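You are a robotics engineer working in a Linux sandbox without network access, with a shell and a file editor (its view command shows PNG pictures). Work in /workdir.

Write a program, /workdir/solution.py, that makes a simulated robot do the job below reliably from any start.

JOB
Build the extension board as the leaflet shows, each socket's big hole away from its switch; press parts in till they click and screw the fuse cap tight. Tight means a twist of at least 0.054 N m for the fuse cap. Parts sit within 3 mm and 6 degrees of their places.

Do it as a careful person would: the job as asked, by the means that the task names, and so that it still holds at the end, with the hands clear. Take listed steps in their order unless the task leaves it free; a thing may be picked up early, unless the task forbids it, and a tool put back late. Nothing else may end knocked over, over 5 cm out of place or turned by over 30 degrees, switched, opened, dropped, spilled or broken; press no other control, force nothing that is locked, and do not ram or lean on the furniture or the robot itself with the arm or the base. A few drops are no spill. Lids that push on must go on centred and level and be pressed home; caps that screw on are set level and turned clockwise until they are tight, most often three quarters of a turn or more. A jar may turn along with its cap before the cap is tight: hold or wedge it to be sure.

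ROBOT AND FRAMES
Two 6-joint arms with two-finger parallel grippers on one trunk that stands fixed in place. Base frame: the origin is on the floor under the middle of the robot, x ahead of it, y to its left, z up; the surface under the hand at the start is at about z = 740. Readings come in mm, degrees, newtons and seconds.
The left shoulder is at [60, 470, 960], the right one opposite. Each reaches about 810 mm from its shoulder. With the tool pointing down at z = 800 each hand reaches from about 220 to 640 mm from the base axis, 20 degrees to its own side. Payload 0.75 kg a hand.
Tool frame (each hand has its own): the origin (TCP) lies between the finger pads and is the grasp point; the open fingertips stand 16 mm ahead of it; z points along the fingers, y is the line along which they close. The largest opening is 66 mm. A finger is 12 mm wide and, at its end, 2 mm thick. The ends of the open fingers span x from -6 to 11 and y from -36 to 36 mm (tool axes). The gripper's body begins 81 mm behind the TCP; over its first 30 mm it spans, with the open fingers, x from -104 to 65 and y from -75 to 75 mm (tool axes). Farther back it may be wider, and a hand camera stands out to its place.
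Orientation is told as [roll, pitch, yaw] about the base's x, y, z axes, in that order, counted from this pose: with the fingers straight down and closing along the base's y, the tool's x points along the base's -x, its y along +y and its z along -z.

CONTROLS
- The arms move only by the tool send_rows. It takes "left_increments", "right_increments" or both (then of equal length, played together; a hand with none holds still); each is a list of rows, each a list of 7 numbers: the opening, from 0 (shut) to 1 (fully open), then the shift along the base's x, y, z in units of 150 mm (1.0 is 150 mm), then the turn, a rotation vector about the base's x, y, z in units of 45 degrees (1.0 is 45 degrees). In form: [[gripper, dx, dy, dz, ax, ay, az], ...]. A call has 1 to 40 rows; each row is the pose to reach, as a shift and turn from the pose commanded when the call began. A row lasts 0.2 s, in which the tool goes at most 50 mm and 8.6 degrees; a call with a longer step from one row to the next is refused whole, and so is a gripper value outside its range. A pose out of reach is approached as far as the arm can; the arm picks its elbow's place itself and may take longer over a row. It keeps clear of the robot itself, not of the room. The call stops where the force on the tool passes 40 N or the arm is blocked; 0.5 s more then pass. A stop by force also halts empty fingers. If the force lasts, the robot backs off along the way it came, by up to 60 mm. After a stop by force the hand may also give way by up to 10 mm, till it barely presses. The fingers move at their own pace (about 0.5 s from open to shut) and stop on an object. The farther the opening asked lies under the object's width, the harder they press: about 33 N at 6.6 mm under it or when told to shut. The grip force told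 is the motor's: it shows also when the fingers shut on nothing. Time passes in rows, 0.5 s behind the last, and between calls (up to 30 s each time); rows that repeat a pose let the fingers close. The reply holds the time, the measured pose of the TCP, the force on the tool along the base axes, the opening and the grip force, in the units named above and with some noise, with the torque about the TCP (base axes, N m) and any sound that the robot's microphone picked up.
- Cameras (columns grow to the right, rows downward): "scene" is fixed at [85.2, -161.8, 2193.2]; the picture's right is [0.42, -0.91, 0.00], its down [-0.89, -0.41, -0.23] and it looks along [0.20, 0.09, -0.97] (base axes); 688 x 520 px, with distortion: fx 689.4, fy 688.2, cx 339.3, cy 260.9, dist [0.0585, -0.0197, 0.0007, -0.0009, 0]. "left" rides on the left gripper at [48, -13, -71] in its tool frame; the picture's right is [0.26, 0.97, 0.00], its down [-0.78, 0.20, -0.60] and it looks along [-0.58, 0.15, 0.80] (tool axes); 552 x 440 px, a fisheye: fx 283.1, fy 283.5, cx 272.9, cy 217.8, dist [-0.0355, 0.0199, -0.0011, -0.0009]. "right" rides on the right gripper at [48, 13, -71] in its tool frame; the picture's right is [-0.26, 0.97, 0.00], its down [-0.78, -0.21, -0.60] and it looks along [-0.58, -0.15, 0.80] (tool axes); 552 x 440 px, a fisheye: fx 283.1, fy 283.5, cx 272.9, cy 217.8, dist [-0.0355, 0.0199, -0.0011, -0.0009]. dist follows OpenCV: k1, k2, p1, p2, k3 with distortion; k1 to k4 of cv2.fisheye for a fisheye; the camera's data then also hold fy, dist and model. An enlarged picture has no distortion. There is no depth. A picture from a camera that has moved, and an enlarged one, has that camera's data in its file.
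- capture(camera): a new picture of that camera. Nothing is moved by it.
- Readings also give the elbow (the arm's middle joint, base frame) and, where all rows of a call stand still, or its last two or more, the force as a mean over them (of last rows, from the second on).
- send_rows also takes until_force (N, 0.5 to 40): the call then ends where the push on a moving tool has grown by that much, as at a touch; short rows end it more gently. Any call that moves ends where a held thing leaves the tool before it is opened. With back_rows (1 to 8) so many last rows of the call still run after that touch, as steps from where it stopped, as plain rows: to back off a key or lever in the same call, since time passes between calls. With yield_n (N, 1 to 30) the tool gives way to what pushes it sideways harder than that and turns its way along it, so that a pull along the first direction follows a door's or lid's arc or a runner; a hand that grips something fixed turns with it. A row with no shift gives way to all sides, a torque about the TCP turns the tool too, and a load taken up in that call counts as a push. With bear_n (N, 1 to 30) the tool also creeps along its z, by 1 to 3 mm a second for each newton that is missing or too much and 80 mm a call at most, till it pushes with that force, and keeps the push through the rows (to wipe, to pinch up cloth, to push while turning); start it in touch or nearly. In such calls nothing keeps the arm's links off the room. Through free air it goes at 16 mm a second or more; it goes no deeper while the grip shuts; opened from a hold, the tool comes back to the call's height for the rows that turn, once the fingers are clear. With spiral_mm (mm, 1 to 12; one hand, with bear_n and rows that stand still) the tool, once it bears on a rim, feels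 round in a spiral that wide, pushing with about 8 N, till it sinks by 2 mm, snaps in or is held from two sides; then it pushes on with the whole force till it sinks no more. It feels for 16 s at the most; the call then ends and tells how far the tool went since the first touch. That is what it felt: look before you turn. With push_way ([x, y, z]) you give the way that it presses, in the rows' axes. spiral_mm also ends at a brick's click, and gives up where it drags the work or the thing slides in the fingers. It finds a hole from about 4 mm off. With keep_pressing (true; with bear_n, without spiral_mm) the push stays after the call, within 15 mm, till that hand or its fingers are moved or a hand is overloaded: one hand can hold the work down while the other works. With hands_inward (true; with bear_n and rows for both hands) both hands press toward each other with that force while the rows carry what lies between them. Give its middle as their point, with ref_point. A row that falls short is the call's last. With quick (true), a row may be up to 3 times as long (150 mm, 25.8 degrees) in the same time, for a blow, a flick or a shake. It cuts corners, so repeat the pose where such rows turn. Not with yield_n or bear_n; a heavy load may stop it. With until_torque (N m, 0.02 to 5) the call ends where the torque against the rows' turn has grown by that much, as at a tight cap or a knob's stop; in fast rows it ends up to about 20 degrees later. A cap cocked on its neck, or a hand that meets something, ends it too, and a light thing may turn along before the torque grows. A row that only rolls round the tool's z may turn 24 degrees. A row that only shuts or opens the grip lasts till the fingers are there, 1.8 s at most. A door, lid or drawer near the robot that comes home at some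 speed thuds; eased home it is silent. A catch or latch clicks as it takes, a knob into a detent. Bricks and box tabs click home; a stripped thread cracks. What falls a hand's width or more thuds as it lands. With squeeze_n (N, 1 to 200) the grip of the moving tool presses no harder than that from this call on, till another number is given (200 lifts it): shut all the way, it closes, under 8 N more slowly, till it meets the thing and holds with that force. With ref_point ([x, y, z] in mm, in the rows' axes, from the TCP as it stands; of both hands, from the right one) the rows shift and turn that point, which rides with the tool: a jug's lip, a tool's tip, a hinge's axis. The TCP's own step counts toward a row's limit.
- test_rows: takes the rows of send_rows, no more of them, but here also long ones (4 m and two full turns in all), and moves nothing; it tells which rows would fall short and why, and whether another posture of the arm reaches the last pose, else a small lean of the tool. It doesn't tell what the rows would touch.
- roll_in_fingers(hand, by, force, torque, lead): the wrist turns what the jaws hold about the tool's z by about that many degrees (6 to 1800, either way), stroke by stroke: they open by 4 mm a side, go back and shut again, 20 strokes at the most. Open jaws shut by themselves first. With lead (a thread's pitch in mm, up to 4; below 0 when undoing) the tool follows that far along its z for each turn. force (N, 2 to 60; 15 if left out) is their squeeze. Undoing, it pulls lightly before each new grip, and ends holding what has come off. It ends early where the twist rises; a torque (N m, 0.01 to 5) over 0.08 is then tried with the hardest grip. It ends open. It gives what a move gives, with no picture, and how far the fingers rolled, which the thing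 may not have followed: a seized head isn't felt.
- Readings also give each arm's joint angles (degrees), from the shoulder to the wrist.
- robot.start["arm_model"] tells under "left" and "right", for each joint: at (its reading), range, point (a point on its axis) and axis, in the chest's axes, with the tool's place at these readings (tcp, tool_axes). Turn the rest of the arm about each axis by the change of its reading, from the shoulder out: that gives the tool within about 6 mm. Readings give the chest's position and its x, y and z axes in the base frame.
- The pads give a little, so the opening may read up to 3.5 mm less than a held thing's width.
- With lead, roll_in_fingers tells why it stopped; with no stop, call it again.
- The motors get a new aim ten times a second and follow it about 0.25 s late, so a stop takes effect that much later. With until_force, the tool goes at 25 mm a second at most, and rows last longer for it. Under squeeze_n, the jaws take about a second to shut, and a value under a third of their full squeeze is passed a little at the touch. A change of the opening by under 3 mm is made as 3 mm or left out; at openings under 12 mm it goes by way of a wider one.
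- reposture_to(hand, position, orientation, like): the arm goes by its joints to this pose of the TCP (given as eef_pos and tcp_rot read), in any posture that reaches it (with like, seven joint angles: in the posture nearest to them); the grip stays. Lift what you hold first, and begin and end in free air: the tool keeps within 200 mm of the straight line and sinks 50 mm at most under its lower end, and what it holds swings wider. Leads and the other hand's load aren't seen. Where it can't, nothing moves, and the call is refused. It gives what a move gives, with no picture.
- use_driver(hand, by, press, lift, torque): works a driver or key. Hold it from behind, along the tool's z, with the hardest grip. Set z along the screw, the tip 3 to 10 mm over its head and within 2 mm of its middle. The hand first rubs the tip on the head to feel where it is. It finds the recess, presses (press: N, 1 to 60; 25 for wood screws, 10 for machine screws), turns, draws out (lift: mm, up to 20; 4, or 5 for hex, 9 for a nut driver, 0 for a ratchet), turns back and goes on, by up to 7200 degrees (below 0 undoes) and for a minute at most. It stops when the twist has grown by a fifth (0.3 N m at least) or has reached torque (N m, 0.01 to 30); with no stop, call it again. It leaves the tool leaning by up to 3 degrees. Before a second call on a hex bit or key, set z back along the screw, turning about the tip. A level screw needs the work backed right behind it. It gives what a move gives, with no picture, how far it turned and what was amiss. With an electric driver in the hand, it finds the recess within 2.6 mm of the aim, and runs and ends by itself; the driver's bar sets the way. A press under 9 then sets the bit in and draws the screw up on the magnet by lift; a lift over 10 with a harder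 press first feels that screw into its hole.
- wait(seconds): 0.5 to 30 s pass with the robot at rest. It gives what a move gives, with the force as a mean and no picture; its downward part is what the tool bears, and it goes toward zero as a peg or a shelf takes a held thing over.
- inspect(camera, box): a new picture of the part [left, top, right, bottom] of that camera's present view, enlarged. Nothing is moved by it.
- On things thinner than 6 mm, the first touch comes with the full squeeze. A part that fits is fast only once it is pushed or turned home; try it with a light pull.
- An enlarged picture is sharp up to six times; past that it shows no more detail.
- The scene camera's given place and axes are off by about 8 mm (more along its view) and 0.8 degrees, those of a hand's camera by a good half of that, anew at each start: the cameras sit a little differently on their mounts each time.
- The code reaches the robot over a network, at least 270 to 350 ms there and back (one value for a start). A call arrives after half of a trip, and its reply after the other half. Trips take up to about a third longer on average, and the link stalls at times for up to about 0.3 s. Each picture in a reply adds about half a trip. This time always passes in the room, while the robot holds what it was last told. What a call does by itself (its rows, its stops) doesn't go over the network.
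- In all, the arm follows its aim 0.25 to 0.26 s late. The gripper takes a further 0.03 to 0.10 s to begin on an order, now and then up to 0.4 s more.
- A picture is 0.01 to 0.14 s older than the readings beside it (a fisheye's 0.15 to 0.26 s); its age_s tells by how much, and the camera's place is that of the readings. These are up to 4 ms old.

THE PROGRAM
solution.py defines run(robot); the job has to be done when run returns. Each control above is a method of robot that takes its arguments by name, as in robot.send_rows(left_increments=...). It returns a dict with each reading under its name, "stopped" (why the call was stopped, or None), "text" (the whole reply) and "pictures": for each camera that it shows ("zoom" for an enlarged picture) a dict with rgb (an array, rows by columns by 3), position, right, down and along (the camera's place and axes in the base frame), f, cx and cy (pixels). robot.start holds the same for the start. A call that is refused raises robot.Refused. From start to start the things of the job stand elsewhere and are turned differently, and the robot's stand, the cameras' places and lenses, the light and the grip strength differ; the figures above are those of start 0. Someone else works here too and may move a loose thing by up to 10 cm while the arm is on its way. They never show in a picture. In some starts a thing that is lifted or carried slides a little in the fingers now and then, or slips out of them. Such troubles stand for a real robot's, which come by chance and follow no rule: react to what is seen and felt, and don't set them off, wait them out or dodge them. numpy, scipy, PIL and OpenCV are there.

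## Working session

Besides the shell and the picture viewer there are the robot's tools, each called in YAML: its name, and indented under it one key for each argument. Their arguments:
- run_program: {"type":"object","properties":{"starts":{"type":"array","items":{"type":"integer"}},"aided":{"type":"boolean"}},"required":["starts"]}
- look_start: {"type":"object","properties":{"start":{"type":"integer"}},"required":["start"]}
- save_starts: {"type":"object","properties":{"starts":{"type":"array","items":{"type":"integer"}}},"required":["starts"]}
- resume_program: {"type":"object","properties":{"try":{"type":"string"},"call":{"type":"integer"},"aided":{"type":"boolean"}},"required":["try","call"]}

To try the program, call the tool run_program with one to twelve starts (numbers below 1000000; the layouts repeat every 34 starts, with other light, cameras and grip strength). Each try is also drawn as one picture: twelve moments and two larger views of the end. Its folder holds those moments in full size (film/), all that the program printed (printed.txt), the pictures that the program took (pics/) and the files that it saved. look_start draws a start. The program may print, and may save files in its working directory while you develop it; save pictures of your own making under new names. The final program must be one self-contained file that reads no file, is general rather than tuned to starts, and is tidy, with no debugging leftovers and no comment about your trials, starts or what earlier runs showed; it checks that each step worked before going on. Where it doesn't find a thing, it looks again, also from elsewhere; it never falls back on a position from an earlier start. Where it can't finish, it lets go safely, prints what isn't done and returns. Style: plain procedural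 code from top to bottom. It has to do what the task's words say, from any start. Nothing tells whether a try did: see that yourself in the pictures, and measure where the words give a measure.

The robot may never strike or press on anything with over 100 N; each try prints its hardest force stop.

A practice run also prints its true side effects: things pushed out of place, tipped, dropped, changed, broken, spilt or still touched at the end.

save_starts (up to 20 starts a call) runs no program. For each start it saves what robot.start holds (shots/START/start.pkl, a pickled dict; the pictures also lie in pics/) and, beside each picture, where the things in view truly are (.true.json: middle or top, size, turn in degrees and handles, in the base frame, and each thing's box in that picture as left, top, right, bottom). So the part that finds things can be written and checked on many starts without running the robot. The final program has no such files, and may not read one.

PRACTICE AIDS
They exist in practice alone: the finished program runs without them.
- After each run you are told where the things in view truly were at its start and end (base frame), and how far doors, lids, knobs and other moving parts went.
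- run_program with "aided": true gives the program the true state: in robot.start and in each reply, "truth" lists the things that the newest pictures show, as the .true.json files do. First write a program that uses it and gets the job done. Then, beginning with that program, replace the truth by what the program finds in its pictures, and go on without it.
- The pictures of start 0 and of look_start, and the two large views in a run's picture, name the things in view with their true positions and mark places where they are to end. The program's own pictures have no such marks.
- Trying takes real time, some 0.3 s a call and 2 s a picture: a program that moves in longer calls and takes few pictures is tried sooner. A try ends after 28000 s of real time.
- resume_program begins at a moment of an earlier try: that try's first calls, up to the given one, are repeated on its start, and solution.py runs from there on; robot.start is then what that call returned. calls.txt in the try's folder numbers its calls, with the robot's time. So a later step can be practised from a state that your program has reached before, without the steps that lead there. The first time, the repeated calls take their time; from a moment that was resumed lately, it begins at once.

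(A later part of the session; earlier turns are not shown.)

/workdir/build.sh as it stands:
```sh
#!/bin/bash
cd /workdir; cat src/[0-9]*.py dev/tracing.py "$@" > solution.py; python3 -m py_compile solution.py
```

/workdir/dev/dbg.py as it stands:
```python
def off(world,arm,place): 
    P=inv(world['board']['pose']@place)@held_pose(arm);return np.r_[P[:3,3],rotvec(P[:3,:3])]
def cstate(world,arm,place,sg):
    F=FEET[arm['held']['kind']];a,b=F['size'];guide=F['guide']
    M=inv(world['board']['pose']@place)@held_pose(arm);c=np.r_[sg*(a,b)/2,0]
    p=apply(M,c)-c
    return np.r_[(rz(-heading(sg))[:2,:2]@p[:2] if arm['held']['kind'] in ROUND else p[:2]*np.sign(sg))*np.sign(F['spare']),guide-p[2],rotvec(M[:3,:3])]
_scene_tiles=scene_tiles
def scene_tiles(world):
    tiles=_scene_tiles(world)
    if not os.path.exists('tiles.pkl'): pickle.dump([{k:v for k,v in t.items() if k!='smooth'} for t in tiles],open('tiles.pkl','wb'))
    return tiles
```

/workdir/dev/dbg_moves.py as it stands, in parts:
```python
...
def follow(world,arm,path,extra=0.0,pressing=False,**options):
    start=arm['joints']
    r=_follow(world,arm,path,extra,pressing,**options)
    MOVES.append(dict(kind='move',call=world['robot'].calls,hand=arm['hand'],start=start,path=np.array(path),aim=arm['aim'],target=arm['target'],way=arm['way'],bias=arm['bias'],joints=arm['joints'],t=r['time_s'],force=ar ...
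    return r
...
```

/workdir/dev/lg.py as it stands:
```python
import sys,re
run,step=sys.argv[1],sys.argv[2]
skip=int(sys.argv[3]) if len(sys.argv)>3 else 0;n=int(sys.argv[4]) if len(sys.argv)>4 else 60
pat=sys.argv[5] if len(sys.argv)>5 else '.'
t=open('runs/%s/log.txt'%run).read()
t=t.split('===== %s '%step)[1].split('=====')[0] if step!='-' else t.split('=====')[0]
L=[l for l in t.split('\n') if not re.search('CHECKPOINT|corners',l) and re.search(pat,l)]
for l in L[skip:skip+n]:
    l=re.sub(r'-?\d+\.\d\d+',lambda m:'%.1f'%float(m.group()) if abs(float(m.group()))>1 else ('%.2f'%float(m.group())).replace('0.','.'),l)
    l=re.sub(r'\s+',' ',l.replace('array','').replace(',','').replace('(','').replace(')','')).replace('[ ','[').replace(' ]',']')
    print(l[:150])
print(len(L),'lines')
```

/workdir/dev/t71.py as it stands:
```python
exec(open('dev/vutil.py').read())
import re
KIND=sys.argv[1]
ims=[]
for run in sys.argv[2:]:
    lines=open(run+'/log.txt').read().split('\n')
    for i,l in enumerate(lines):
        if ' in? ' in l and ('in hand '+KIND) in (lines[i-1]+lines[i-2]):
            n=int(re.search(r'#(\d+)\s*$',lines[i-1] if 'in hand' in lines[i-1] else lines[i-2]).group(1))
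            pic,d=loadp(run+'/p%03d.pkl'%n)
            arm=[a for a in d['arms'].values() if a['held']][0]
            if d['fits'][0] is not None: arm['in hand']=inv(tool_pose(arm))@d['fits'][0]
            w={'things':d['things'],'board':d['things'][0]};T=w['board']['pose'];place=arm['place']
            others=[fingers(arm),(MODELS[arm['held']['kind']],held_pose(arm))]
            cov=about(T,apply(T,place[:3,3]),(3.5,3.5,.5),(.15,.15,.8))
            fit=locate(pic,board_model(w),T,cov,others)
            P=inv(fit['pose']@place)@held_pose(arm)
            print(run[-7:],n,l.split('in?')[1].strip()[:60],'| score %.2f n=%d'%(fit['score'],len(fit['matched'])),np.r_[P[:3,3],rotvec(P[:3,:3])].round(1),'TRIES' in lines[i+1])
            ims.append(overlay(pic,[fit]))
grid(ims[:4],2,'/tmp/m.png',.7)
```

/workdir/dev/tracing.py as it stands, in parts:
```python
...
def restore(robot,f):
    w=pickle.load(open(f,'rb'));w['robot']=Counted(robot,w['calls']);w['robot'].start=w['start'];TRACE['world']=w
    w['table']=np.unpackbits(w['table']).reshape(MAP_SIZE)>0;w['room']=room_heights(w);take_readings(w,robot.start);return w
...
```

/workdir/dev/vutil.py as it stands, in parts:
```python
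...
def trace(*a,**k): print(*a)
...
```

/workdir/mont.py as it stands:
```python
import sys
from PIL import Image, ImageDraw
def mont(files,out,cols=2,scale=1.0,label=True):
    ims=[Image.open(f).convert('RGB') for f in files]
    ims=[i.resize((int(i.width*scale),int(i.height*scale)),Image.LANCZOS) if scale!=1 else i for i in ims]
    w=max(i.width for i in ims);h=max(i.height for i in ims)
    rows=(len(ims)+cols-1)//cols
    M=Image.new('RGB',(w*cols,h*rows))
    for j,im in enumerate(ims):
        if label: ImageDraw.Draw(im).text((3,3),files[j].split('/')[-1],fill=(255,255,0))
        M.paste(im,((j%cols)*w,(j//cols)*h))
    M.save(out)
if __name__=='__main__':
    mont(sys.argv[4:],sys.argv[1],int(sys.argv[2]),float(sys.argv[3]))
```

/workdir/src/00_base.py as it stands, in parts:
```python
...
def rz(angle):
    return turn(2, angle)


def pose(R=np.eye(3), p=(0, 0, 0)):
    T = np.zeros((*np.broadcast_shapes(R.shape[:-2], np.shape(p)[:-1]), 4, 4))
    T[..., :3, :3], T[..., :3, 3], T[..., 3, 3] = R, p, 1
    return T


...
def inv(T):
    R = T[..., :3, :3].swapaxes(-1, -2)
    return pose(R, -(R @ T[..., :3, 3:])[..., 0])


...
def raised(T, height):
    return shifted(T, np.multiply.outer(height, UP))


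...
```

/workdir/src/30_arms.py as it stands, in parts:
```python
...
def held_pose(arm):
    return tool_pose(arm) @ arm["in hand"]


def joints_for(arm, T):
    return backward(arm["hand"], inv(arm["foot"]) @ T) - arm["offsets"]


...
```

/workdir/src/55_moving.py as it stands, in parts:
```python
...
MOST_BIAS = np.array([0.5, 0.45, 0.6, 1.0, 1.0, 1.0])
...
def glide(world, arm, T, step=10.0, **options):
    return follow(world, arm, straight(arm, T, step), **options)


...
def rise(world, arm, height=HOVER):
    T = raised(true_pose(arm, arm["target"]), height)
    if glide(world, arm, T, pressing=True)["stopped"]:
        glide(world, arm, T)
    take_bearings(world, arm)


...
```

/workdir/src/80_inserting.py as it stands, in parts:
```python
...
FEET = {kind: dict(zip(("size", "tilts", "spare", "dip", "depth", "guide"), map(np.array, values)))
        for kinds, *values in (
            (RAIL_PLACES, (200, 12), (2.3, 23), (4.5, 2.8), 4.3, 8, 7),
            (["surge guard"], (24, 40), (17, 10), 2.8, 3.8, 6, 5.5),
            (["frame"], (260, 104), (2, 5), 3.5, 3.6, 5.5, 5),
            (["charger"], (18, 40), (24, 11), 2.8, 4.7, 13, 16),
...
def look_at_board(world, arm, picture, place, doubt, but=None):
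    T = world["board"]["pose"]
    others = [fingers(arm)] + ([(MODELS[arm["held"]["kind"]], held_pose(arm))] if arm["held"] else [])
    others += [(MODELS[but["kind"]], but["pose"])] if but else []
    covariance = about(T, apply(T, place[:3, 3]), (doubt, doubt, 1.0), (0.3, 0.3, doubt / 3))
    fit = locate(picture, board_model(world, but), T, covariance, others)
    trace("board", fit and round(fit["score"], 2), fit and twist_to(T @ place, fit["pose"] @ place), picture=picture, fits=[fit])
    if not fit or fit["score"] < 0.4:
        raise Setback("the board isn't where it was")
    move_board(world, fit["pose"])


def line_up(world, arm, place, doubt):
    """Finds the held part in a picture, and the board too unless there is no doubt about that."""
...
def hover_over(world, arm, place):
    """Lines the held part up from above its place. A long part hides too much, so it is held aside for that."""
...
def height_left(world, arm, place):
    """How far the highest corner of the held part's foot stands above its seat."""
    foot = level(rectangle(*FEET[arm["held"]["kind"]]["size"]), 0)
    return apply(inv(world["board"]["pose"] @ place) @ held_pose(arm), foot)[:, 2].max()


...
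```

```bash
cd /workdir && python3 dev/t71.py cover runs/054_start*; python3 dev/lg.py 054_start6 16 0 50 | cut -c1-180;  python3 dev/lg.py 054_start2 16 0 70 'above \[|dipped|stage|in\?|press|ROBOT|board' | cut -c1-180
```

```text
start13 187 14.7 [-0.61  2.37 13.51 -0.28  0.47 -0.66] | score 0.92 n=500 [-0.6  2.3 13.1 -0.2  0.5 -0.6] False
start13 190 13.1 [-0.12  1.07 11.46 -0.35  0.66 -0.47] | score 0.96 n=500 [-0.2  0.9 11.8 -0.4  0.7 -0.5] False
start13 193 12.5 [ 0.36 -0.37 10.64 -0.94  0.5   0.08] | score 0.92 n=500 [ 0.1 -0.4 11.1 -1.1  0.5  0.1] False
start13 196 12.8 [-0.28  0.76 11.46 -0.35  0.5  -0.33] | score 0.94 n=500 [-0.4  0.8 11.5 -0.6  0.5 -0.3] False
start13 203 14.5 [-2.07  2.43 13.04  0.41  0.54  0.03] | score 0.86 n=500 [-2.1  2.7 13.   0.4  0.5 -0. ] False
start13 206 17.4 [-3.88 -0.2  14.79 -0.18  1.19 -0.5 ] | score 0.89 n=500 [-4.2 -0.3 15.  -0.3  1.2 -0.5] False
start13 209 11.8 [ 0.51 -0.4  10.26 -0.52  0.54  0.11] | score 0.89 n=500 [ 0.2 -0.3 10.6 -0.7  0.5  0.1] False
start13 212 13.3 [-0.78  1.71 12.62  0.11  0.29 -0.18] | score 0.95 n=500 [-0.8  1.6 12.9  0.1  0.3 -0.1] False
start13 219 14.9 [-0.51  1.71 12.91 -0.52  0.76 -0.75] | score 0.92 n=500 [-0.3  1.8 12.4 -0.5  0.8 -0.7] False
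start13 222 12.5 [-0.93  0.87 11.43 -0.21  0.42 -0.36] | score 0.94 n=500 [-0.2  0.6 11.7 -0.2  0.5 -0.2] False
start13 225 21.5 [-9.87 -7.09 16.99 -3.97  0.6   0.04] | score 0.83 n=500 [-9.7 -7.  17.5 -4.   0.7  0.1] False
start13 228 8.3 [ 0.35 -0.5   7.87 -0.21 -0.13  0.07] | score 0.87 n=500 [ 0.2 -0.2  8.3 -0.4 -0.2  0.1] True
_start2 197 11.9 [-1.43 -2.2   8.67  0.23  1.47 -0.32] | score 0.85 n=500 [-0.2 -0.4  8.1  0.1  1.4  0.1] False
_start2 200 10.6 [0.95 0.75 9.59 0.35 0.36 0.2 ] | score 0.81 n=500 [0.3 0.3 8.9 0.3 0.1 0.2] False
_start2 203 11.7 [ 0.15 -0.57 10.87  0.55 -0.2  -0.02] | score 0.88 n=500 [ 0.2 -0.1 11.   0.4 -0.4  0.1] False
_start2 206 10.1 [ 0.29 -0.03  9.48  0.14 -0.26  0.11] | score 0.84 n=500 [ 0.2  0.6  9.5  0.  -0.5  0.2] True
start26 186 8.8 [ 0.65 -0.39  8.16  0.08 -0.27  0.2 ] | score 0.82 n=500 [ 0.4 -0.1  8.1  0.1 -0.3  0.2] True
start28 203 12.7 [ 2.32 -2.36 11.45 -0.2  -0.5   0.37] | score 0.84 n=500 [-0.1  0.1 10.8 -0.3 -0.4  0. ] False
start28 206 9.5 [ 1.06 -0.87  8.95 -0.06 -0.25 -0.37] | score 0.88 n=500 [-0.2  0.1  8.4  0.1 -0.3  0. ] True
cover 
[822] plan cover right False 4.0 56.8 66 [554.8 -140.2 740.] [369.6 29.2 740.] tilts [0 0] 
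[828] look cover .83 [1.0 .82 .96 -.25 -.07 .25] #197
[831] at grasp [.62 -.46 1.2 -.23 -.01 .08] [-0.8 -0.5 1.1] 
[832] shut 56.2 56.8 [1.2 -.57 .57 -.21 -.21 .17] [-3.1 -1.7 4.3] 
[833] ROBOT send_rows stopped in row 8 right hand: the held thing left the tool; the commanded pose is now the measured one
Setback: the cover has slipped out of the fingers.
[844] found {'cover': 1} ['cover' [554. -141.] .92] #198
[847] look cover .89 [1.0 .43 .83 -.23 -.05 .17] #199
[847] plan cover right False 4.0 56.8 66 [554.7 -140.2 740.8] [359.8 37.0 740.] tilts [0 0] 
[853] look cover .86 [.24 -0.1 .06 -.04 -0. -.02] #200
[855] at grasp [-0.2 -.61 -.51 .09 .18 .11] [-1.2 -0.6 2.2] 
[856] shut 56.2 56.8 [-.19 -.93 -1.5 -.02 .08 -.09] [-3.5 -2.3 3.2] 
[858] in hand cover [.71 .93 .87] [.23 0.2 -.68 -.34 0.1 .01] #201
[859] ROBOT send_rows stopped in row 9 right hand: the held thing left the tool; the commanded pose is now the measured one
Setback: the cover has slipped out of the fingers.
[870] found {'cover': 1} ['cover' [468. -32.] .66] #202
[873] look cover .26 [-7.2 -2.7 -.08 .25 .05 1.6] #203
18 lines
[826] board .94 [-.12 .23 -.78 .12 .05 .02] #196
[830] above [1 1] [-3.0 -4.1 -4.1 -6.9 8.9 -.08] 
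[832] dipped [-3.5 -4.1 4.0 -6.9 8.9 -.09] [1.4 -0.5 1.3] 
[833] stage [.44 -2.9 4.7 -6.7 9.1 -.58] [7.7 -10.2 -2.2] 
[834] stage [-.12 -1.4 2.4 -6.3 .23 -.75] [6.2 -7.8 0.1] 
[835] stage [.02 1.9 2.9 -6.3 -.39 -.59] [9.8 -9.4 -3.2] 
[836] stage [.89 2.8 1.7 -3.0 -.44 -.38] [8.8 -7. -1.7] 
[837] stage [1.2 3.3 .73 .45 -.27 -.35] [6.5 -6.4 -2.] 
[838] stage [1.2 2.7 3.8 .05 .44 -.26] [-7.7 7.2 5.1] 
[843] in? 11.9 [-1.4 -2.2 8.7 .23 1.5 -.32] 
[849] board 0.9 [-2.0 1.6 -.16 -.28 -.15 -.34] #199
[852] above [-1 1] [-3.9 -3.6 -3.2 -6.8 -8.7 .03] 
[855] dipped [-2.9 -3.1 3.7 -6.8 -8.8 .02] [-0.1 -0.8 3.9] 
[856] stage [2.0 -1.7 7.3 -7.5 -8.7 -.06] [-4.7 6. -0.5] 
[857] stage [.78 -2.6 5.7 -7.5 -.31 .53] [-6.2 7.5 2.9] 
[858] stage [1.2 .56 6.0 -7.2 -.38 .34] [7.6 -3.2 -1.7] 
[859] stage [1.1 .39 5.4 -3.6 -.29 .21] [8. -3.3 -1.] 
[860] stage [1.3 .24 3.1 -.34 -.32 .18] [5.3 -1.1 2.9] 
[861] stage [1.1 -.06 2.8 .27 -.39 .11] [1.9 -3. 0.1] 
[866] in? 10.6 [.95 .75 9.6 .35 .36 0.2] 
[872] board .94 [0.2 -.17 1.2 0.2 0.1 .08] #202
[876] above [1 1] [-3.8 -4.0 -3.7 -6.8 8.8 .36] 
[878] dipped [-4.3 -3.9 4.8 -6.8 8.7 .35] [-0.3 -0.2 1.1] 
[879] stage [.06 -3.5 5.5 -6.7 8.6 -.15] [7.6 -10.8 -3.5] 
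[880] stage [0.2 -3.8 1.9 -6.3 .01 -.08] [5.8 -7.7 -1.5] 
[881] stage [-.04 .81 3.0 -6.2 -.49 -.41] [8.9 -8. -4.] 
[882] stage [-.07 1.4 2.6 -3.0 -.64 -.31] [8.5 -8.4 -2.7] 
[883] stage [-.06 1.4 -1. .52 -.88 -.28] [6.9 -7.1 2.] 
[888] in? 11.7 [.15 -.57 10.9 .55 -0.2 -.02] 
[894] board .93 [-.03 .07 .01 -.06 -.01 -.07] #205
[898] above [-1 1] [-3.8 -3.1 -3. -6.7 -8.9 .22] 
[900] dipped [-3.0 -2.8 3.6 -7.0 -9.0 -.12] [-0.5 0.4 1.9] 
[901] stage [1.1 -2.0 4.0 -7.1 -9. .45] [-5.1 4.1 -0.7] 
[902] stage [.78 -1.9 3.9 -7.0 -.23 .56] [-6.7 5.6 0.7] 
[903] stage [.73 .99 4.0 -7.0 -.02 .58] [7.6 -4.1 -3.1] 
[904] stage [.43 1.1 4.6 -3.6 -.46 0.2] [7.3 -4.3 -3.3] 
[905] stage [0.6 1.0 4.2 -.17 -.48 .18] [5.9 -3.3 -1.5] 
[906] stage [-.05 .85 3.1 .04 -.17 0.1] [0.2 0. -3.8] 
[911] in? 10.1 [.29 -.03 9.5 .14 -.26 .11] 
[916] board .88 [.41 .29 .18 -.01 -0. -.08] #207
[918] board .87 [-.97 -0.3 -.11 .14 -.16 .03] #209
[923] press 12 [-.22 -2.0 .64 -.24 -.12 -.15] [2.7 -1.7 17.1] 
[924] ROBOT send_rows heard: snap
[924] press 20 [-0.4 -1.8 -.55 -.13 -.22 -.15] [3.2 -2.5 26.7] 
44 lines
```

```bash
cd /workdir && cat src/65_planning.py; sed -n 58,170p src/75_handling.py
```

```text
# ---------------------------------------------------------------- choosing grasps
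# A part that no hand can take straight to its place is put down on the way, once or twice.

# Ways to hold each kind: the part's axis along which the fingers close, the width, the point between
# the pads, how low and how far to the side of it a fingertip may go, the most tilt, and a cost.
CLOSINGS = {"x": rz(90), "y": np.eye(3), "z": rx(90)}
GRIPS = {
    **{name: [("y", 7.7, (x, 0, z), 5, 99, 45, abs(x) / 25 + (z > 11) * 2)
              for x in (0, -26, 26, -52, 52) for z in (11, 16)] for name in RAIL_PLACES},
    "surge guard": [("y", 40, (0, 0, 11), 3.5, 9, 110, 0), ("x", 24, (0, 0, 11), 3.5, 17, 110, 0)],
    "frame": [("y", 59.5, (-4, -26.25, 8.5), 3.5, 99, 35, 0), ("y", 20.5, (-4, -6.75, 8.5), 3.5, 99, 15, 1)]
    + [("x", 15, (x, 16, 8.5), 3.5, 99, 35, 3) for x in (-30, 22)],
    "charger": [("y", 45, (0, 0, 24), 4.5, 8, 180, 0), ("x", 22, (0, 0, 24), 4.5, 19, 180, 0.5),
                ("z", 28, (0, 0, 14), 99, 6, 135, 2)],
    "socket": [("y", 45, (0, 0, 24), 4.5, 19, 180, 0), ("x", 44, (0, 0, 24), 4.5, 19, 180, 0)],
    "switch": [("y", 30, (0, 0, 24), 4.5, 8, 180, 0), ("x", 22, (0, 0, 24), 4.5, 12, 180, 0),
               ("z", 29, (0, 0, 14.5), 99, 6, 135, 2)],
    "holder": [("y", 19.6, (0, 0, 24), 4.5, 7, 120, 0), ("z", 36, (0, 0, 18), 99, 5, 135, 3)],
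    "lamp": [("y", 14, (0, 0, 24.5), 5, 4.7, 120, 0), ("z", 30, (0, 0, 15), 99, 4, 135, 3)],
    "cover": [("y", 56.8, (-4, -27.6, 8), 3, 99, 25, 0), ("y", 15.1, (-4, -6.75, 8), 3, 99, 20, 1),
              ("y", 56.8, (-4, -27.6, 7), 5, 99, 35, 0.2)]
    + [("x", 6.6, (x, 14, 7), 5, 99, 35, 3) for x in (-30, 22)],
    "fuse": [("y", 6, (0, 0, 26), 7, 1.8, 110, 0)],
    "cap": [("y", 22.3, (0, 0, 14), 7, 9, 110, 0)],
}

# How far the tool may lean on a round part that is put in, with the camera higher and lower: its foot must be seen.
LEANS = {"holder": (-16, 16), "lamp": (-16, 16), "fuse": (-11, 41), "cap": (-1, 1)}


def grasps_of(kind):
    """Poses of the tool in the part's frame, with each one's width and cost."""
    poses, widths, costs = [], [], []
    for line, width, point, low, side, most, cost in GRIPS[kind]:
        for tilt in np.arange(-most, most + 1, 5):
            for flip in (0, 180) if line != "z" or abs(tilt) >= 45 else ():
                R = ry(tilt) @ rz(flip) @ DOWN
                T = pose(R, -R @ (0 if kind == "cap" else 2.0, 0, 9))
                tips = apply(T, TIP_POINTS[TIP_POINTS[:, 2] > 7])
                way = -np.sign(tilt) * (20 < abs(tilt) < 160)
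                T = shifted(T, (-way * max((way * tips[:, 0]).max() - side, 0), 0,
                                max(-low - tips[:, 2].min(), 0) * (abs(tilt) < 115)))
                poses.append(pose(CLOSINGS[line], point) @ T)
                widths.append(width)
                costs.append(cost)
    return {"poses": np.array(poses), "widths": np.array(widths), "costs": np.array(costs)}


GRASPS = {kind: grasps_of(kind) for kind in GRIPS}


def equivalents(kind, T):
    """The poses of a part that can't be told from this one."""
    if kind in ROUND and abs(T[2, 2]) > 0.7:
        return T @ pose(rz(np.arange(0, 360, 15)))
    if kind in ROUND:
        return pose(rz(heading(T[:3, 2])) @ ry(np.arccos(T[2, 2]) / DEG), T[:3, 3])[None]
    return T @ pose(rz([0] if kind in ("socket", "frame", "cover") else [0, 180]))


def tool_costs(arm, maps, tools, openings, inserting=False):
    """The cost of coming down to each of these poses of the tool; infinite where the hand can't."""
    costs = np.full(len(tools), np.inf)
    index = np.flatnonzero(tools[:, 2, 2] < -np.cos(58 * DEG))
    q = joints_for(arm, tools[index])
    index, q = index[leeway(q) > 2], q[leeway(q) > 2]
    above = joints_for(arm, raised(tools[index], HOVER))
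    room = np.minimum(leeway(q), leeway(above))
    fine = (room > 2) & (np.abs(above - q).max(1) < 30)
    index, q, room = index[fine], q[fine], room[fine]
    tilt = np.arccos(np.minimum(-tools[index, 2, 2], 1)) / DEG
    costs[index] = (tilt / 35) ** 2 + np.maximum(1 - room / 12, 0) ** 2 * 3 + np.maximum(1 - q[:, 4] / 35, 0) * 4
    if inserting:
        eye = apply(tools[index], arm["camera"][None, :3, 3])[:, 0] - tools[index, :3, 3]
        costs[index] += np.maximum(0.65 - eye[:, 2] / np.linalg.norm(eye, axis=1), 0) * 12
        costs[index] += np.maximum(tilt - 38, 0) / 4
    for opening in np.unique(openings):
        some = index[openings[index] == opening]
        points = np.vstack([opened(ROOT_POINTS, opening), BODY_POINTS])
        tips = clearances(maps[:2], tools[some], opened(TIP_POINTS, opening))
        body = clearances(maps[1:], tools[some], points)
        close = tools[some, 0, 3] < 360
        costs[some[close][near_stand(arm, q[openings[index] == opening][close], points)]] = np.inf
        costs[some] += np.where((tips[0] < 1) | (body[0] < 4), np.inf,
                                1.5 * (tips[1] < 1) + 3 * np.clip(1 - body[1] / 15, 0, 1))
    return costs


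def options(world, maps, kind, poses, spare, inserting=False):
    """For each of these poses, the cost of each grasp of each hand, and the equivalent pose that has it."""
    variants = [equivalents(kind, T) for T in poses]
    ends = np.cumsum([len(group) for group in variants])[:-1]
    tools = (np.vstack(variants)[:, None] @ GRASPS[kind]["poses"]).reshape(-1, 4, 4)
    openings = np.minimum(GRASPS[kind]["widths"] + 2 * spare, FULL_OPENING)
    costs = np.hstack([tool_costs(arm, maps, tools, np.resize(openings, len(tools)), inserting).reshape(-1, len(openings))
                       for arm in world["arms"].values()])
    groups = np.split(costs, ends)
    return (np.array([group.min(0) for group in groups]),
            [group[cost.argmin(0)] for group, cost in zip(variants, groups)])


def stopovers(world, maps, kind, count, rests=None):
    """Free poses on the table at which a part could be put down, in its usual ways of resting or in these."""
    rng = np.random.default_rng(world["moves"])
    usual = RESTS[kind][:2 if kind in ("switch", "charger", "holder", "lamp") else 1]
    rests = np.array(rests or [resting(kind, rest) for rest in usual])
    spots = rng.uniform((230, -350, TABLE), (620, 480, TABLE), (40000, 3))
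    spots[::2] = rng.uniform((230, -130, TABLE), (480, 130, TABLE), (20000, 3))
    poses = pose(rz(rng.uniform(0, 360, len(spots))), spots)
    poses = poses @ rests[rng.integers(len(rests), size=len(spots))]
    low, high = bounds(kind)
    body = np.array(np.meshgrid(*(np.linspace(a, b, int((b - a) / 16) + 2) for a, b in zip(low, high)))).reshape(3, -1).T
    blocked = np.where((maps[2] > TABLE + 1) | ~world["table"], 1e4, 0).astype(np.float32)
    poses = poses[clearances([blocked], poses, apply(np.eye(4), [middle(kind)]))[0] > 0]
    return poses[clearances([blocked], poses, body)[0] > 0][:count]


def plan_move(world, thing, goal):
    """The next move of a part on its way to the goal; None if there is no way."""
    kind, maps = thing["kind"], relief(world, [thing])
    grasps = GRASPS[kind]
    extra = np.tile(grasps["costs"], 2)
    (start,), (starts,) = options(world, maps, kind, [thing["pose"]], 5)
    (end,), (ends,) = options(world, maps, kind, [goal], 2.5, inserting=True)
    lean = np.tile(heading(-grasps["poses"][:, 2, [2, 0]]), 2)
    end = end + np.where(lean == np.clip(lean, *LEANS.get(kind, (-180, 180))), 0, np.inf)
    for arm, costs, seats in zip(world["arms"].values(), end.reshape(2, -1), ends.reshape(2, -1, 1, 1, 4, 4)):
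        room = leeway(joints_for(arm, seats @ tilted_poses(kind) @ grasps["poses"][:, None, None])).min(2)
        costs += np.clip(10 - room.max(1), 0, 12) + (room < 6).mean(1) * 2
    total, target, final = start + end + extra + 20 * (kind in ROUND and thing.get("propped", 0)), ends, True
    if total.min() > 7:
        poses = stopovers(world, maps, kind, 150 if kind in ROUND else 400)
        costs, variants = options(world, maps, kind, poses, 5) if len(poses) else (np.zeros((0, len(end))), [])
        rest_of_way = (costs + end + extra).min(1)
        if len(poses) and (costs + start + rest_of_way[:, None]).min() > 8:
            onward = (costs + extra + rest_of_way[:, None]).min(0) + 4
            rest_of_way = np.minimum(rest_of_way, (costs + onward).min(1))
        detours = costs + start + extra + rest_of_way[:, None] + 4
        if len(poses) and detours.min() < total.min():
            best = detours.min(1).argmin()
            total, target, final = detours[best], variants[best], False
    best = total.argmin()
    if not np.isfinite(total[best]):
        return None
    hand, number = divmod(best, len(grasps["poses"]))
    return {"thing": thing, "arm": world["arms"][HANDS[hand]], "grasp": grasps["poses"][number], "final": final,
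            "width": grasps["widths"][number], "opening": min(grasps["widths"][number] + 10, FULL_OPENING),
            "from": starts[best], "to": target[best], "cost": total[best]}


def plan_haul(world, thing):
    """A move that only brings a part nearer, so that the fingers may take it askew; None if there is none."""
    kind, T, maps = thing["kind"], thing["pose"], relief(world, [thing])
    square = (equivalents(kind, T)[:, None] @ GRASPS[kind]["poses"]).reshape(-1, 4, 4)
    widths, extra = (np.resize(GRASPS[kind][key], len(square)) for key in ("widths", "costs"))
    tips, moves = pose(p=apply(square, [(2, 0, 14)])[:, 0]), []
    for roll, yaw, spare in itertools.product(range(-30, 31, 10), (0, -20, 20), (4.5, 3)):
        turned = rz(yaw) @ Rotation.from_rotvec(np.cross(square[:, :3, 1], UP) * roll * DEG).as_matrix()
        tools = tips @ pose(turned) @ inv(tips) @ square
        openings = np.minimum((widths + 2 * spare) / np.cos(roll * DEG) / np.cos(yaw * DEG), FULL_OPENING)
        lowest = apply(tools, TIP_POINTS)[..., 2].min(1) - np.abs(tools[:, 2, 1]) * openings / 2
        tools = raised(tools, np.clip(TABLE + 1.5 - lowest, 0, 3.5 if kind in ROUND else 5))
        for arm in world["arms"].values():
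            costs = tool_costs(arm, maps, tools, openings) + extra / 2 + abs(roll) / 8 + abs(yaw) / 10 - spare
            best = costs.argmin()
            moves.append({"thing": thing, "arm": arm, "grasp": inv(T) @ tools[best], "final": False, "from": T,
                          "width": widths[best], "opening": openings[best], "cost": costs[best]})
    move = min(moves, key=lambda move: move["cost"])
    maps = relief(finished(world), [thing])
    spots = stopovers(world, maps, kind, 300, [shifted(T, -np.r_[centre_of(thing)[:2], TABLE])])
    if not np.isfinite(move["cost"]) or not len(spots):
        return None
    costs = tool_costs(move["arm"], maps, raised(spots, 2) @ move["grasp"], np.full(len(spots), move["opening"] + 6))
    costs += options(world, maps, kind, spots, 5)[0].min(1)
    return {**move, "to": spots[costs.argmin()]} if np.isfinite(costs.min()) else None


def finished(world, before="fuse"):
    """The world with the board built up to the parts of one kind."""
    last = max(number for number, (kind, _) in enumerate(STEPS) if kind == before)
    built = [{"kind": kind, "pose": world["board"]["pose"] @ place, "state": "seated"} for kind, place in STEPS[:last]]
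    return {**world, "things": world["things"] + built}


def pick_up(world, move, seen):
    arm, thing = move["arm"], move["thing"]
    kind, lying = thing["kind"], seen @ inv(thing["pose"]) @ move["from"]
    T = lying @ move["grasp"]
    arrive(world, arm, raised(T, 18), np.array([(0, 0, 12)]), 1.0)
    glide(world, arm, T, 4)
    trace("at grasp", twist_to(T, tool_pose(arm)), arm["force"])
    if tool_pose(arm)[2, 3] - T[2, 3] > 4:
        raise Setback(f"the fingers don't get down round the {kind}")
    set_grip(world, arm, 0, squeeze_n=200)
    trace("shut", arm["opening"], move["width"], twist_to(T, tool_pose(arm)), arm["force"])
    if not -4 < arm["opening"] - move["width"] < (4 if move["final"] else 7):
        set_grip(world, arm, max(arm["opening"], move["width"]) + 8)
        thing["state"] = "dropped" if thing.get("block") else "loose"
        raise Setback(f"the fingers haven't shut on the {kind}")
    grasp = move["grasp"] @ nudged(np.eye(4), twist_to(np.eye(4), inv(T) @ tool_pose(arm)) * (1, 0, 1, 0, 1, 0))
    arm.update({"held": thing, "grasp": grasp, "in hand": inv(grasp), "held width": arm["opening"],
                "taken from": lying})
    thing.update(state="held", block=None, propped=False, proven=False)
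    glide(world, arm, raised(T, HOVER))
    look_in_hand(arm, hand_picture(world, arm, surroundings(kind, held_pose(arm), 8), 1000))


def let_go(world, arm, spare):
    thing = arm["held"]
    thing["pose"], thing["state"], arm["held"] = held_pose(arm), "loose", None
    set_grip(world, arm, arm["opening"] + 2 * spare + 2)


def put_down(world, arm, target):
    thing = arm["held"]
    travel(world, arm, joints_for(arm, raised(target @ inv(arm["in hand"]), HOVER)))
    look_in_hand(arm, hand_picture(world, arm, surroundings(thing["kind"], held_pose(arm), 10)))
    T = target @ inv(arm["in hand"])
    glide(world, arm, raised(T, 8))
    glide(world, arm, raised(T, -2), 3)
    trace("put down", twist_to(T, tool_pose(arm)), arm["force"])
    let_go(world, arm, 5)
    thing["pose"] = target
    rise(world, arm)


def put_aside(world, arm):
    """Puts the held part down wherever the hand can do that best, or else where it was taken from."""
    thing, maps = arm["held"], relief(world)
    poses = [T for spot in stopovers(world, maps, thing["kind"], 300) for T in equivalents(thing["kind"], spot)]
    poses = np.array([arm["taken from"], *poses])
    costs = tool_costs(arm, maps, poses @ inv(arm["in hand"]), np.full(len(poses), arm["opening"] + 12))
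    put_down(world, arm, poses[(costs + 3 * (poses[:, 2, 2] < 0.9)).argmin()])


def reach_for(world, move):
    """Picks a part up as planned; False if it lies so differently that the move has to be planned anew."""
    arm, thing = move["arm"], move["thing"]
    trace("plan", thing["kind"], arm["hand"], move["final"], round(move["cost"], 1), move["width"], round(move["opening"]), move["from"][:3, 3], move["to"][:3, 3], "tilts", [round(angle_between(-(move[end] @ move["grasp"])[:3, 2], UP)) for end in ("from", "to")])
    park(world, but=arm)
    arm["grip"] = move["opening"]
    travel(world, arm, joints_for(arm, raised(move["from"] @ move["grasp"], HOVER)))
    seen = look_at(world, arm, thing)
    if seen is None:
        thing["state"] = "loose" if thing.get("block") else "gone"
        raise Setback(f"the {thing['kind']} isn't where it was")
    change = twist_to(thing["pose"], seen)
    if norm(change[3:]) > 25 or norm(change[:3]) > 12:
        thing["pose"] = seen
        return False
    pick_up(world, move, seen)
    return True


def fetch(world, kind, goal):
    """Gets a part of this kind into a hand that can bring it to the goal; gives its last move."""
    things = things_of(world, kind)
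    if not things:
        raise Setback(f"no {kind} is to be found")
    things = [thing for thing in things if thing.get("propped")] or things
    for _ in range(8):
        world["moves"] += 1
        moves = list(filter(None, (plan_move(world, thing, goal) for thing in things)))
        moves = moves or list(filter(None, (plan_haul(world, thing) for thing in things)))
        move = min(moves, key=lambda move: move["cost"], default=None)
        things = [move["thing"]] if move else things
        for thing in things:
            thing["doubted"] = True
        if move is None:
            raise Setback(f"no hand can get at the {kind}")
        if reach_for(world, move):
            if move["final"]:
                return move
            put_down(world, move["arm"], move["to"])
    raise Setback(f"the {kind} doesn't come into a good grip")


def bring_nearer(world):
    """Moves the parts that the board would shut off as it grows."""
    for thing in [thing for thing in world["things"] if thing["kind"] in GRIPS and not thing.get("block")]:
        for _ in range(2):
            later = relief(finished(world, thing["kind"]), [thing])
            if thing["kind"] in LONG or options(world, later, thing["kind"], [thing["pose"]], 5)[0].min() < 5.5:
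                break
            world["moves"] += 1
            move = plan_haul(world, thing)
            if move and reach_for(world, move):
                put_down(world, move["arm"], move["to"])
```

```bash
cd /workdir && python3 mont.py /tmp/m.png 2 0.65 runs/054_start13/o187.jpg runs/054_start13/o193.jpg runs/054_start13/o228.jpg runs/054_start2/o203.jpg; python3 dev/lg.py 054_start13 16 0 70 'plan|shut|above \[|dipped|stage|in\?|press|ROBOT|in hand' | cut -c1-150 | head -48
```

```text
[773] plan cover right True 2.0 56.8 66 [505.2 -319.3 740.] [435.9 67.4 789.9] tilts [25 25] 
[782] shut 55.8 56.8 [-.03 .01 .47 -.09 -.23 -.01] [-4.3 -0.9 2.3] 
[784] in hand cover [1. .96 .92] [-0. 0. -0. -0. 0. 0.] #184
[789] in hand cover [.77 .92 .85] [.06 .22 .14 0.1 0.1 .06] #185
[793] above [1 1] [-3.7 -3.9 -1.6 -7.1 9.0 .03] 
[795] dipped [-2.4 -3.6 3.0 -6.9 9.2 .15] [1.8 1.9 1.1] 
[796] stage [.34 -1.8 5.8 -7.6 8.8 -.28] [-7.8 -9.6 -0.6] 
[797] stage [-.29 -2.9 4.4 -7.5 .14 -.76] [-9.5 -12.1 1.6] 
[798] stage [-.07 .19 4.2 -7.1 0.2 -.47] [10.5 9.2 -3.8] 
[799] stage [-.37 .19 4.0 -4.1 .38 -.73] [10.1 7.2 -1.6] 
[800] stage [-.44 .19 .73 -0.9 .28 -.95] [7. 3.8 1.] 
[801] stage [-.17 -.87 .19 -.29 .47 -.66] [6.9 9.7 0.1] 
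[806] in hand cover [.92 .91 .86] [.06 .22 .14 0.1 0.1 .06] #187
[806] in? 14.7 [-.61 2.4 13.5 -.28 .47 -.66] 
[812] in hand cover [.84 0.9 .87] [.06 .29 .21 .01 .34 -.06] #188
[816] above [1 1] [-2.5 -3.4 -2.5 -6.8 9. .09] 
[818] dipped [-3.5 -1.8 6.2 -7.2 8.7 .22] [-2.3 -2.9 1.4] 
[819] stage [.44 -.62 5.3 -7.3 8.8 -.44] [-8.2 -8.6 0.9] 
[820] stage [-.05 -2.1 4.7 -7.5 -.23 -.59] [-9.3 -11.4 0.8] 
[821] stage [0.2 -0.6 4.2 -7.0 .02 -.32] [12.9 9.8 -2.2] 
[822] stage [-.11 -.48 4.2 -3.8 .08 -.46] [9.2 8.4 -1.7] 
[823] stage [.21 -.27 .97 -.14 .07 -.47] [7.8 4.8 -0.7] 
[824] stage [.01 -.61 1.3 -.23 .28 -.42] [7.2 6.6 -2.7] 
[829] in hand cover [.68 .89 .85] [.11 .01 .33 .11 .81 .04] #190
[829] in? 13.1 [-.12 1.1 11.5 -.35 .66 -.47] 
[835] in hand cover [.82 .92 .86] [.01 .27 .16 -.06 .76 -.01] #191
[841] above [1 1] [-1.9 -3.0 -1.3 -6.9 9.4 .28] 
[842] dipped [-3.2 -.97 3.7 -7.6 8.8 .28] [-3.6 -2.4 0.9] 
[843] stage [.27 -1.4 4.9 -7.9 9.0 -.37] [-7.3 -8.4 0.3] 
[844] stage [.45 -3.6 2.6 -7.6 .12 -.34] [-9.3 -11.5 0.5] 
[845] stage [.41 -.08 3.2 -7.3 .21 -.36] [12.6 9.9 -2.9] 
[846] stage [.26 -.01 2.7 -4.1 .45 -0.3] [9.8 9.2 -2.3] 
[847] stage [-.19 .18 2.3 -.86 .36 -.59] [10.2 7.8 -1.8] 
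[848] stage [.08 -.43 2.7 -.44 .25 0.] [7.8 9.5 -2.8] 
[853] in hand cover [.81 0.9 .85] [-.26 .03 .22 .12 0.9 .14] #193
[853] in? 12.5 [.36 -.37 10.6 -.94 0.5 .08] 
[859] in hand cover [.33 0.9 .85] [.27 .38 .28 .02 1.3 .03] #194
[865] above [1 1] [-3.0 -2.5 -2.4 -7.0 9.0 -.17] 
[867] dipped [-3.1 -2.2 3.3 -7.0 9.1 -.21] [1.1 0.5 1.] 
[868] stage [.34 -.64 6.0 -7.5 8.7 -0.3] [-6.4 -7.9 -0.3] 
[869] stage [.06 -1.8 5.2 -7.6 -.06 -.62] [-8.3 -11.6 1.7] 
[870] stage [.05 -0.1 5.0 -7.3 -.09 -.59] [13.1 10.3 -2.6] 
[871] stage [.31 -.07 4.3 -4.2 -.04 -.42] [9.2 6.7 -0.8] 
[872] stage [.01 .04 1.4 -.57 .06 -.53] [6.5 3.4 1.] 
[873] stage [-0.1 -.03 1.9 -.31 .36 -.35] [5.9 6. -2.5] 
[878] in hand cover [.85 0.9 .84] [-.02 .11 .25 .13 1.4 .13] #196
[878] in? 12.8 [-.28 .76 11.5 -.35 0.5 -.33] 
[885] in hand cover [.83 .95 .87] [-.18 .22 .11 .03 1.2 .11] #197
```

View /tmp/m.png

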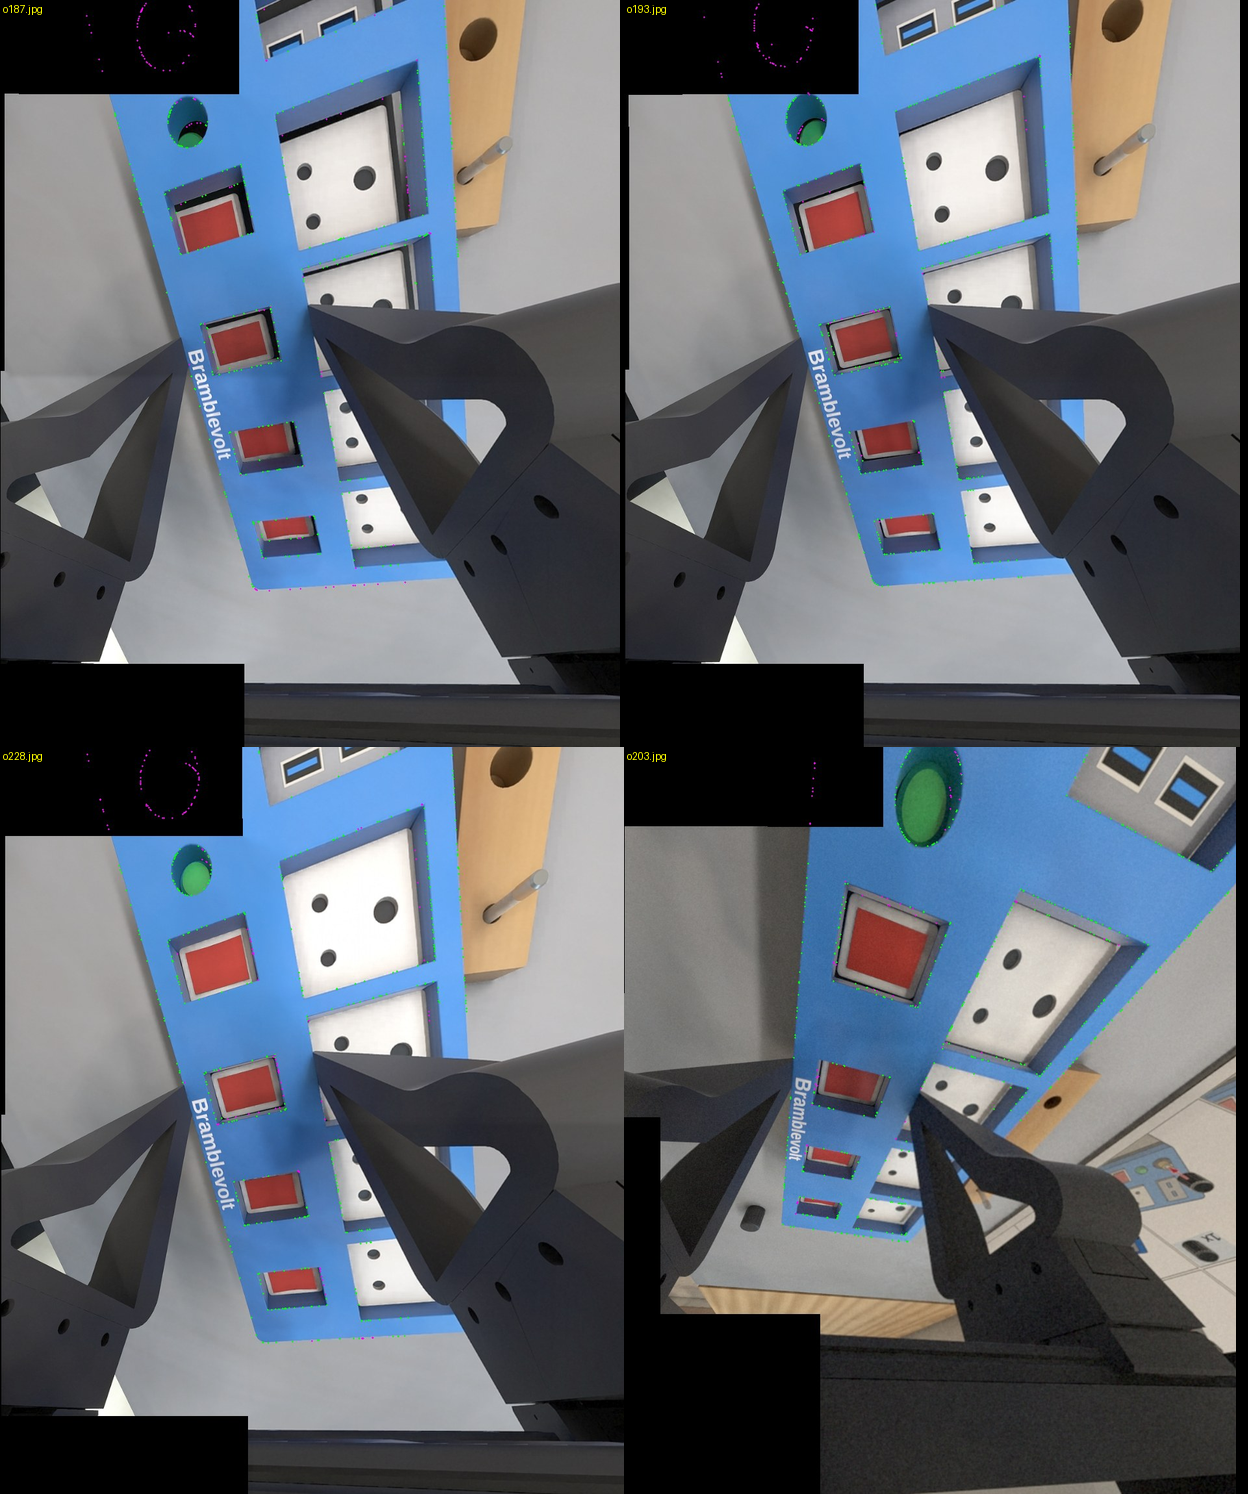

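```bash
cd /workdir && cat > dev/r_peck.py <<'E'
def peck(world,arm,place,depth,n):
    kind=arm['held']['kind'];guide=FEET[kind]['guide']
    seat=world['board']['pose']@place
    T=raised(seat,guide-depth)@inv(arm['in hand'])
    q=joints_for(arm,T)
    run_up=joints_for(arm,raised(T,depth+6))-q
    run_up=np.where(run_up<0,-1,1)*np.maximum(np.abs(run_up),0.5)
    follow(world,arm,[joints_for(arm,raised(T,depth+6)),*(q+run_up*np.array([1,1,.85,.7,.55,.4,.25,.1,0])[:,None])])
    P=inv(seat)@held_pose(arm);o=off(world,arm,place)
    trace('peck',n,o.round(1),round(height_left(world,arm,place),1))
    fix=inv(pose(rz(o[5]),(o[0],o[1],0)))
    arm['bias']=np.clip(arm['bias']+GAIN*(joints_for(arm,seat@fix@P@inv(arm['in hand']))-arm['joints']),-MOST_BIAS,MOST_BIAS)
    return o
GAIN=0.6
def run(robot):
    world=restore(robot,CK)
    arm=[a for a in world['arms'].values() if a['held']][0];place=arm['place'];kind=arm['held']['kind'];guide=FEET[kind]['guide']
    for rep in range(4):
        glide(world,arm,raised(world['board']['pose']@place,guide+8)@inv(arm['in hand']),15)
        line_up(world,arm,place,3)
        for n in range(8):
            o=peck(world,arm,place,4,n)
        line_up(world,arm,place,2);trace('seen',off(world,arm,place).round(1),round(height_left(world,arm,place),1))
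        rise(world,arm,20)
        hover_over(world,arm,place)
CK='/workdir/runs/054_start7/ck_above4.pkl'
E
sed -i 's/if not fit or fit\["score"\] < 0.4:/if not fit or fit["score"] < 0.3:/' src/80_inserting.py
./build.sh dev/dbg.py dev/r_peck.py; grep -h "CHECKPOINT above16" runs/054_start{2,13,26,28}/log.txt
```

```text
CHECKPOINT above16 827
CHECKPOINT above16 790
CHECKPOINT above16 918
CHECKPOINT above16 1047
CHECKPOINT above16 777
CHECKPOINT above16 820
```

resume_program:
  try: "054_start7"
  call: 449

```text
start 7: the program ran to its end; ended at 1090 s after 96 calls; force stops 0; side effects: xb frame is still touched; picture: runs/056_start7/film.png
truly, at the start (base frame, mm): board shell middle [435.0, 30.0, 757.0], turned -90.0 degrees; earth rail middle [365.0, 325.0, 748.0], turned -85.0 degrees; neutral rail middle [320.0, 340.0, 748.0], turned -90.0 degrees; live rail middle [259.0, 336.0, 748.0], turned -106.0 degrees; cartridge fuse middle [545.0, -25.0, 760.0], turned -90.0 degrees; surge guard middle [349.0, -269.0, 748.0], turned 135.0 degrees; grid frame middle [562.0, 414.0, 746.0], turned -142.0 degrees; socket module middle [264.0, 183.0, 754.0], turned 180.0 degrees; switch module middle [343.0, -183.0, 751.0], turned -41.0 degrees; socket module middle [331.0, 95.0, 754.0], turned -133.0 degrees; switch module middle [606.0, -204.0, 751.0], turned 24.0 degrees; socket module middle [250.0, 108.0, 754.0], turned 179.0 degrees; switch module middle [289.0, -306.0, 751.0], turned 83.0 degrees; socket module middle [310.0, -48.0, 754.0], turned -66.0 degrees; switch module middle [238.0, -22.0, 751.0], turned 90.0 degrees; charging module middle [270.0, -188.0, 751.0], turned 132.0 degrees
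truly, at the end (base frame, mm): board shell middle [439.0, 36.0, 757.0], turned -91.0 degrees; earth rail middle [465.0, 16.0, 754.0], turned 89.0 degrees; neutral rail middle [438.0, 16.0, 754.0], turned 89.0 degrees; live rail middle [412.0, 16.0, 754.0], turned -91.0 degrees; cartridge fuse middle [545.0, -25.0, 760.0], turned -90.0 degrees; surge guard middle [440.0, 144.0, 754.0], turned -90.0 degrees; grid frame middle [438.0, 38.0, 823.0], turned -91.0 degrees; socket module middle [264.0, 183.0, 754.0], turned 180.0 degrees; switch module middle [343.0, -183.0, 751.0], turned -41.0 degrees; socket module middle [331.0, 95.0, 754.0], turned -133.0 degrees; switch module middle [606.0, -204.0, 751.0], turned 24.0 degrees; socket module middle [250.0, 108.0, 754.0], turned 179.0 degrees; switch module middle [289.0, -306.0, 751.0], turned 83.0 degrees; socket module middle [310.0, -48.0, 754.0], turned -66.0 degrees; switch module middle [238.0, -22.0, 751.0], turned 90.0 degrees; charging module middle [270.0, -188.0, 751.0], turned 132.0 degrees
```

```bash
cd /workdir && grep -E 'peck|seen|board|ROBOT' runs/056_start7/log.txt | sed -E 's/ +/ /g' | cut -c1-110
```

```text
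[454] board 0.61 [-0.73 -0.06 0. 0.17 -0.26 0.16] #2
[455] peck 0 [ 3.4 -5.2 2.8 -0.1 -0.2 -0.4] 3.3 
[456] peck 1 [ 0.3 0.9 4.5 0.1 -0.3 0.1] 5.4 
[457] peck 2 [ 1.8 -1. 4.8 -0.1 -0.3 0.3] 5.7 
[458] peck 3 [-0.4 -0.3 4.1 0.4 -0.4 -0.2] 5.4 
[459] peck 4 [-0.8 0.3 3.6 0.1 -0.2 -0. ] 4.3 
[460] peck 5 [-1.4 -0.5 3.7 -0.1 -0. 0.2] 3.8 
[461] peck 6 [-1.9 0.3 3.3 -0.3 0.1 0.3] 3.7 
[462] peck 7 [ 0.4 -2.2 4. -0.4 -0. 0.1] 4.5 
[466] board 0.63 [ 2.84 1.79 0.88 0.18 -0.5 -0.53] #4
[466] seen [ 2.6 -5.3 3.8 -2.4 -0.9 0.5] 7.9 
[472] board 0.71 [ 0.64 0.42 -0.72 -0.03 0.31 -0.12] #6
[478] board 0.61 [-0.96 -0.2 -0.07 -0.08 -0.26 0.11] #8
[479] peck 0 [ 2.3 -3.1 5.2 0. -0.4 -0.4] 6.1 
[480] peck 1 [ 1.5 -1.6 5.1 -0.1 -0.2 -0.2] 5.6 
[481] peck 2 [-0.6 0.4 1.4 0.1 -0.2 0.2] 1.9 
[482] peck 3 [-0.7 -1.5 4.6 -0.2 -0.1 -0.1] 4.9 
[483] peck 4 [-1. 0.3 1.4 0. 0. 0. ] 1.5 
[484] peck 5 [ 2.1 -1.5 5. 0. -0.1 -0.2] 5.2 
[485] peck 6 [-1.4 0.1 1.2 -0.2 0. 0.1] 1.4 
[486] peck 7 [-1.3 0.6 1.2 -0.4 0.1 0. ] 1.8 
[490] board 0.62 [-0.48 0.89 0.79 -0.09 -0.23 0.09] #10
[490] seen [-0.2 1.1 0.5 -0.7 0.2 -0.2] 1.6 
[496] board 0.73 [ 1.19 0.87 -1.15 0.09 0.32 -0.2 ] #12
[502] board 0.55 [-1.34 -0.2 0.48 -0.12 -0.1 0.25] #14
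[503] peck 0 [ 2.7 -3.2 5. -0.1 -0.2 -0.3] 5.7 
[504] peck 1 [ 0.6 -0.8 4.2 -0.1 -0.2 -0.1] 4.8 
[505] peck 2 [-0.4 0.9 2.4 0.2 -0. -0.1] 2.7 
[506] peck 3 [-1.3 -0. 1.3 -0. -0. 0.1] 1.4 
[507] peck 4 [ 1.9 -1.8 4.7 -0.1 -0.2 -0.1] 5.3 
[508] peck 5 [-1.2 0.5 1.8 0.1 0.1 0.2] 2.0 
[509] peck 6 [-0.7 0.7 0.5 -0. -0.1 -0. ] 0.8 
[510] peck 7 [-1.6 -0.2 1.1 -0.1 0.2 0.1] 1.5 
[514] board 0.6 [-0.45 1.51 0.53 -0.26 -0.18 -0.14] #16
[514] seen [ 0.2 0.3 0.8 -0.5 0.5 0.2] 2.3 
[520] board 0.68 [ 0.76 0.4 -0.98 0.17 0.23 0.11] #18
[526] board 0.57 [-1.01 0.36 0.23 0.02 -0.12 -0.02] #20
[527] peck 0 [ 3.2 -3.1 5.3 0. -0.5 -0.4] 6.5 
[528] peck 1 [ 0.7 -1.4 4. 0. -0.3 -0.3] 4.7 
[529] peck 2 [-0.7 0.2 1.5 0.1 -0.1 0. ] 1.9 
[530] peck 3 [ 0.4 -1.4 4.5 -0.2 -0.3 0.2] 5.3 
[531] peck 4 [-0.7 0.4 1.4 -0.2 -0.1 0. ] 1.8 
[532] peck 5 [-1.6 0.5 0.9 -0.2 -0. 0. ] 1.0 
[533] peck 6 [-1.9 0.6 0.8 -0.2 0.2 0. ] 1.4 
[534] peck 7 [ 2.4 -3.7 4.8 -0.1 -0.1 -0.3] 5.1 
[538] board 0.58 [-0.07 1.9 0.7 0.05 0.05 -0.01] #22
[538] seen [ 4.4 -3.8 4.7 -0.4 0.1 -0.2] 5.4 
[544] board 0.64 [ 0.31 -0.21 -0.91 0.24 0.38 0.2 ] #24
```

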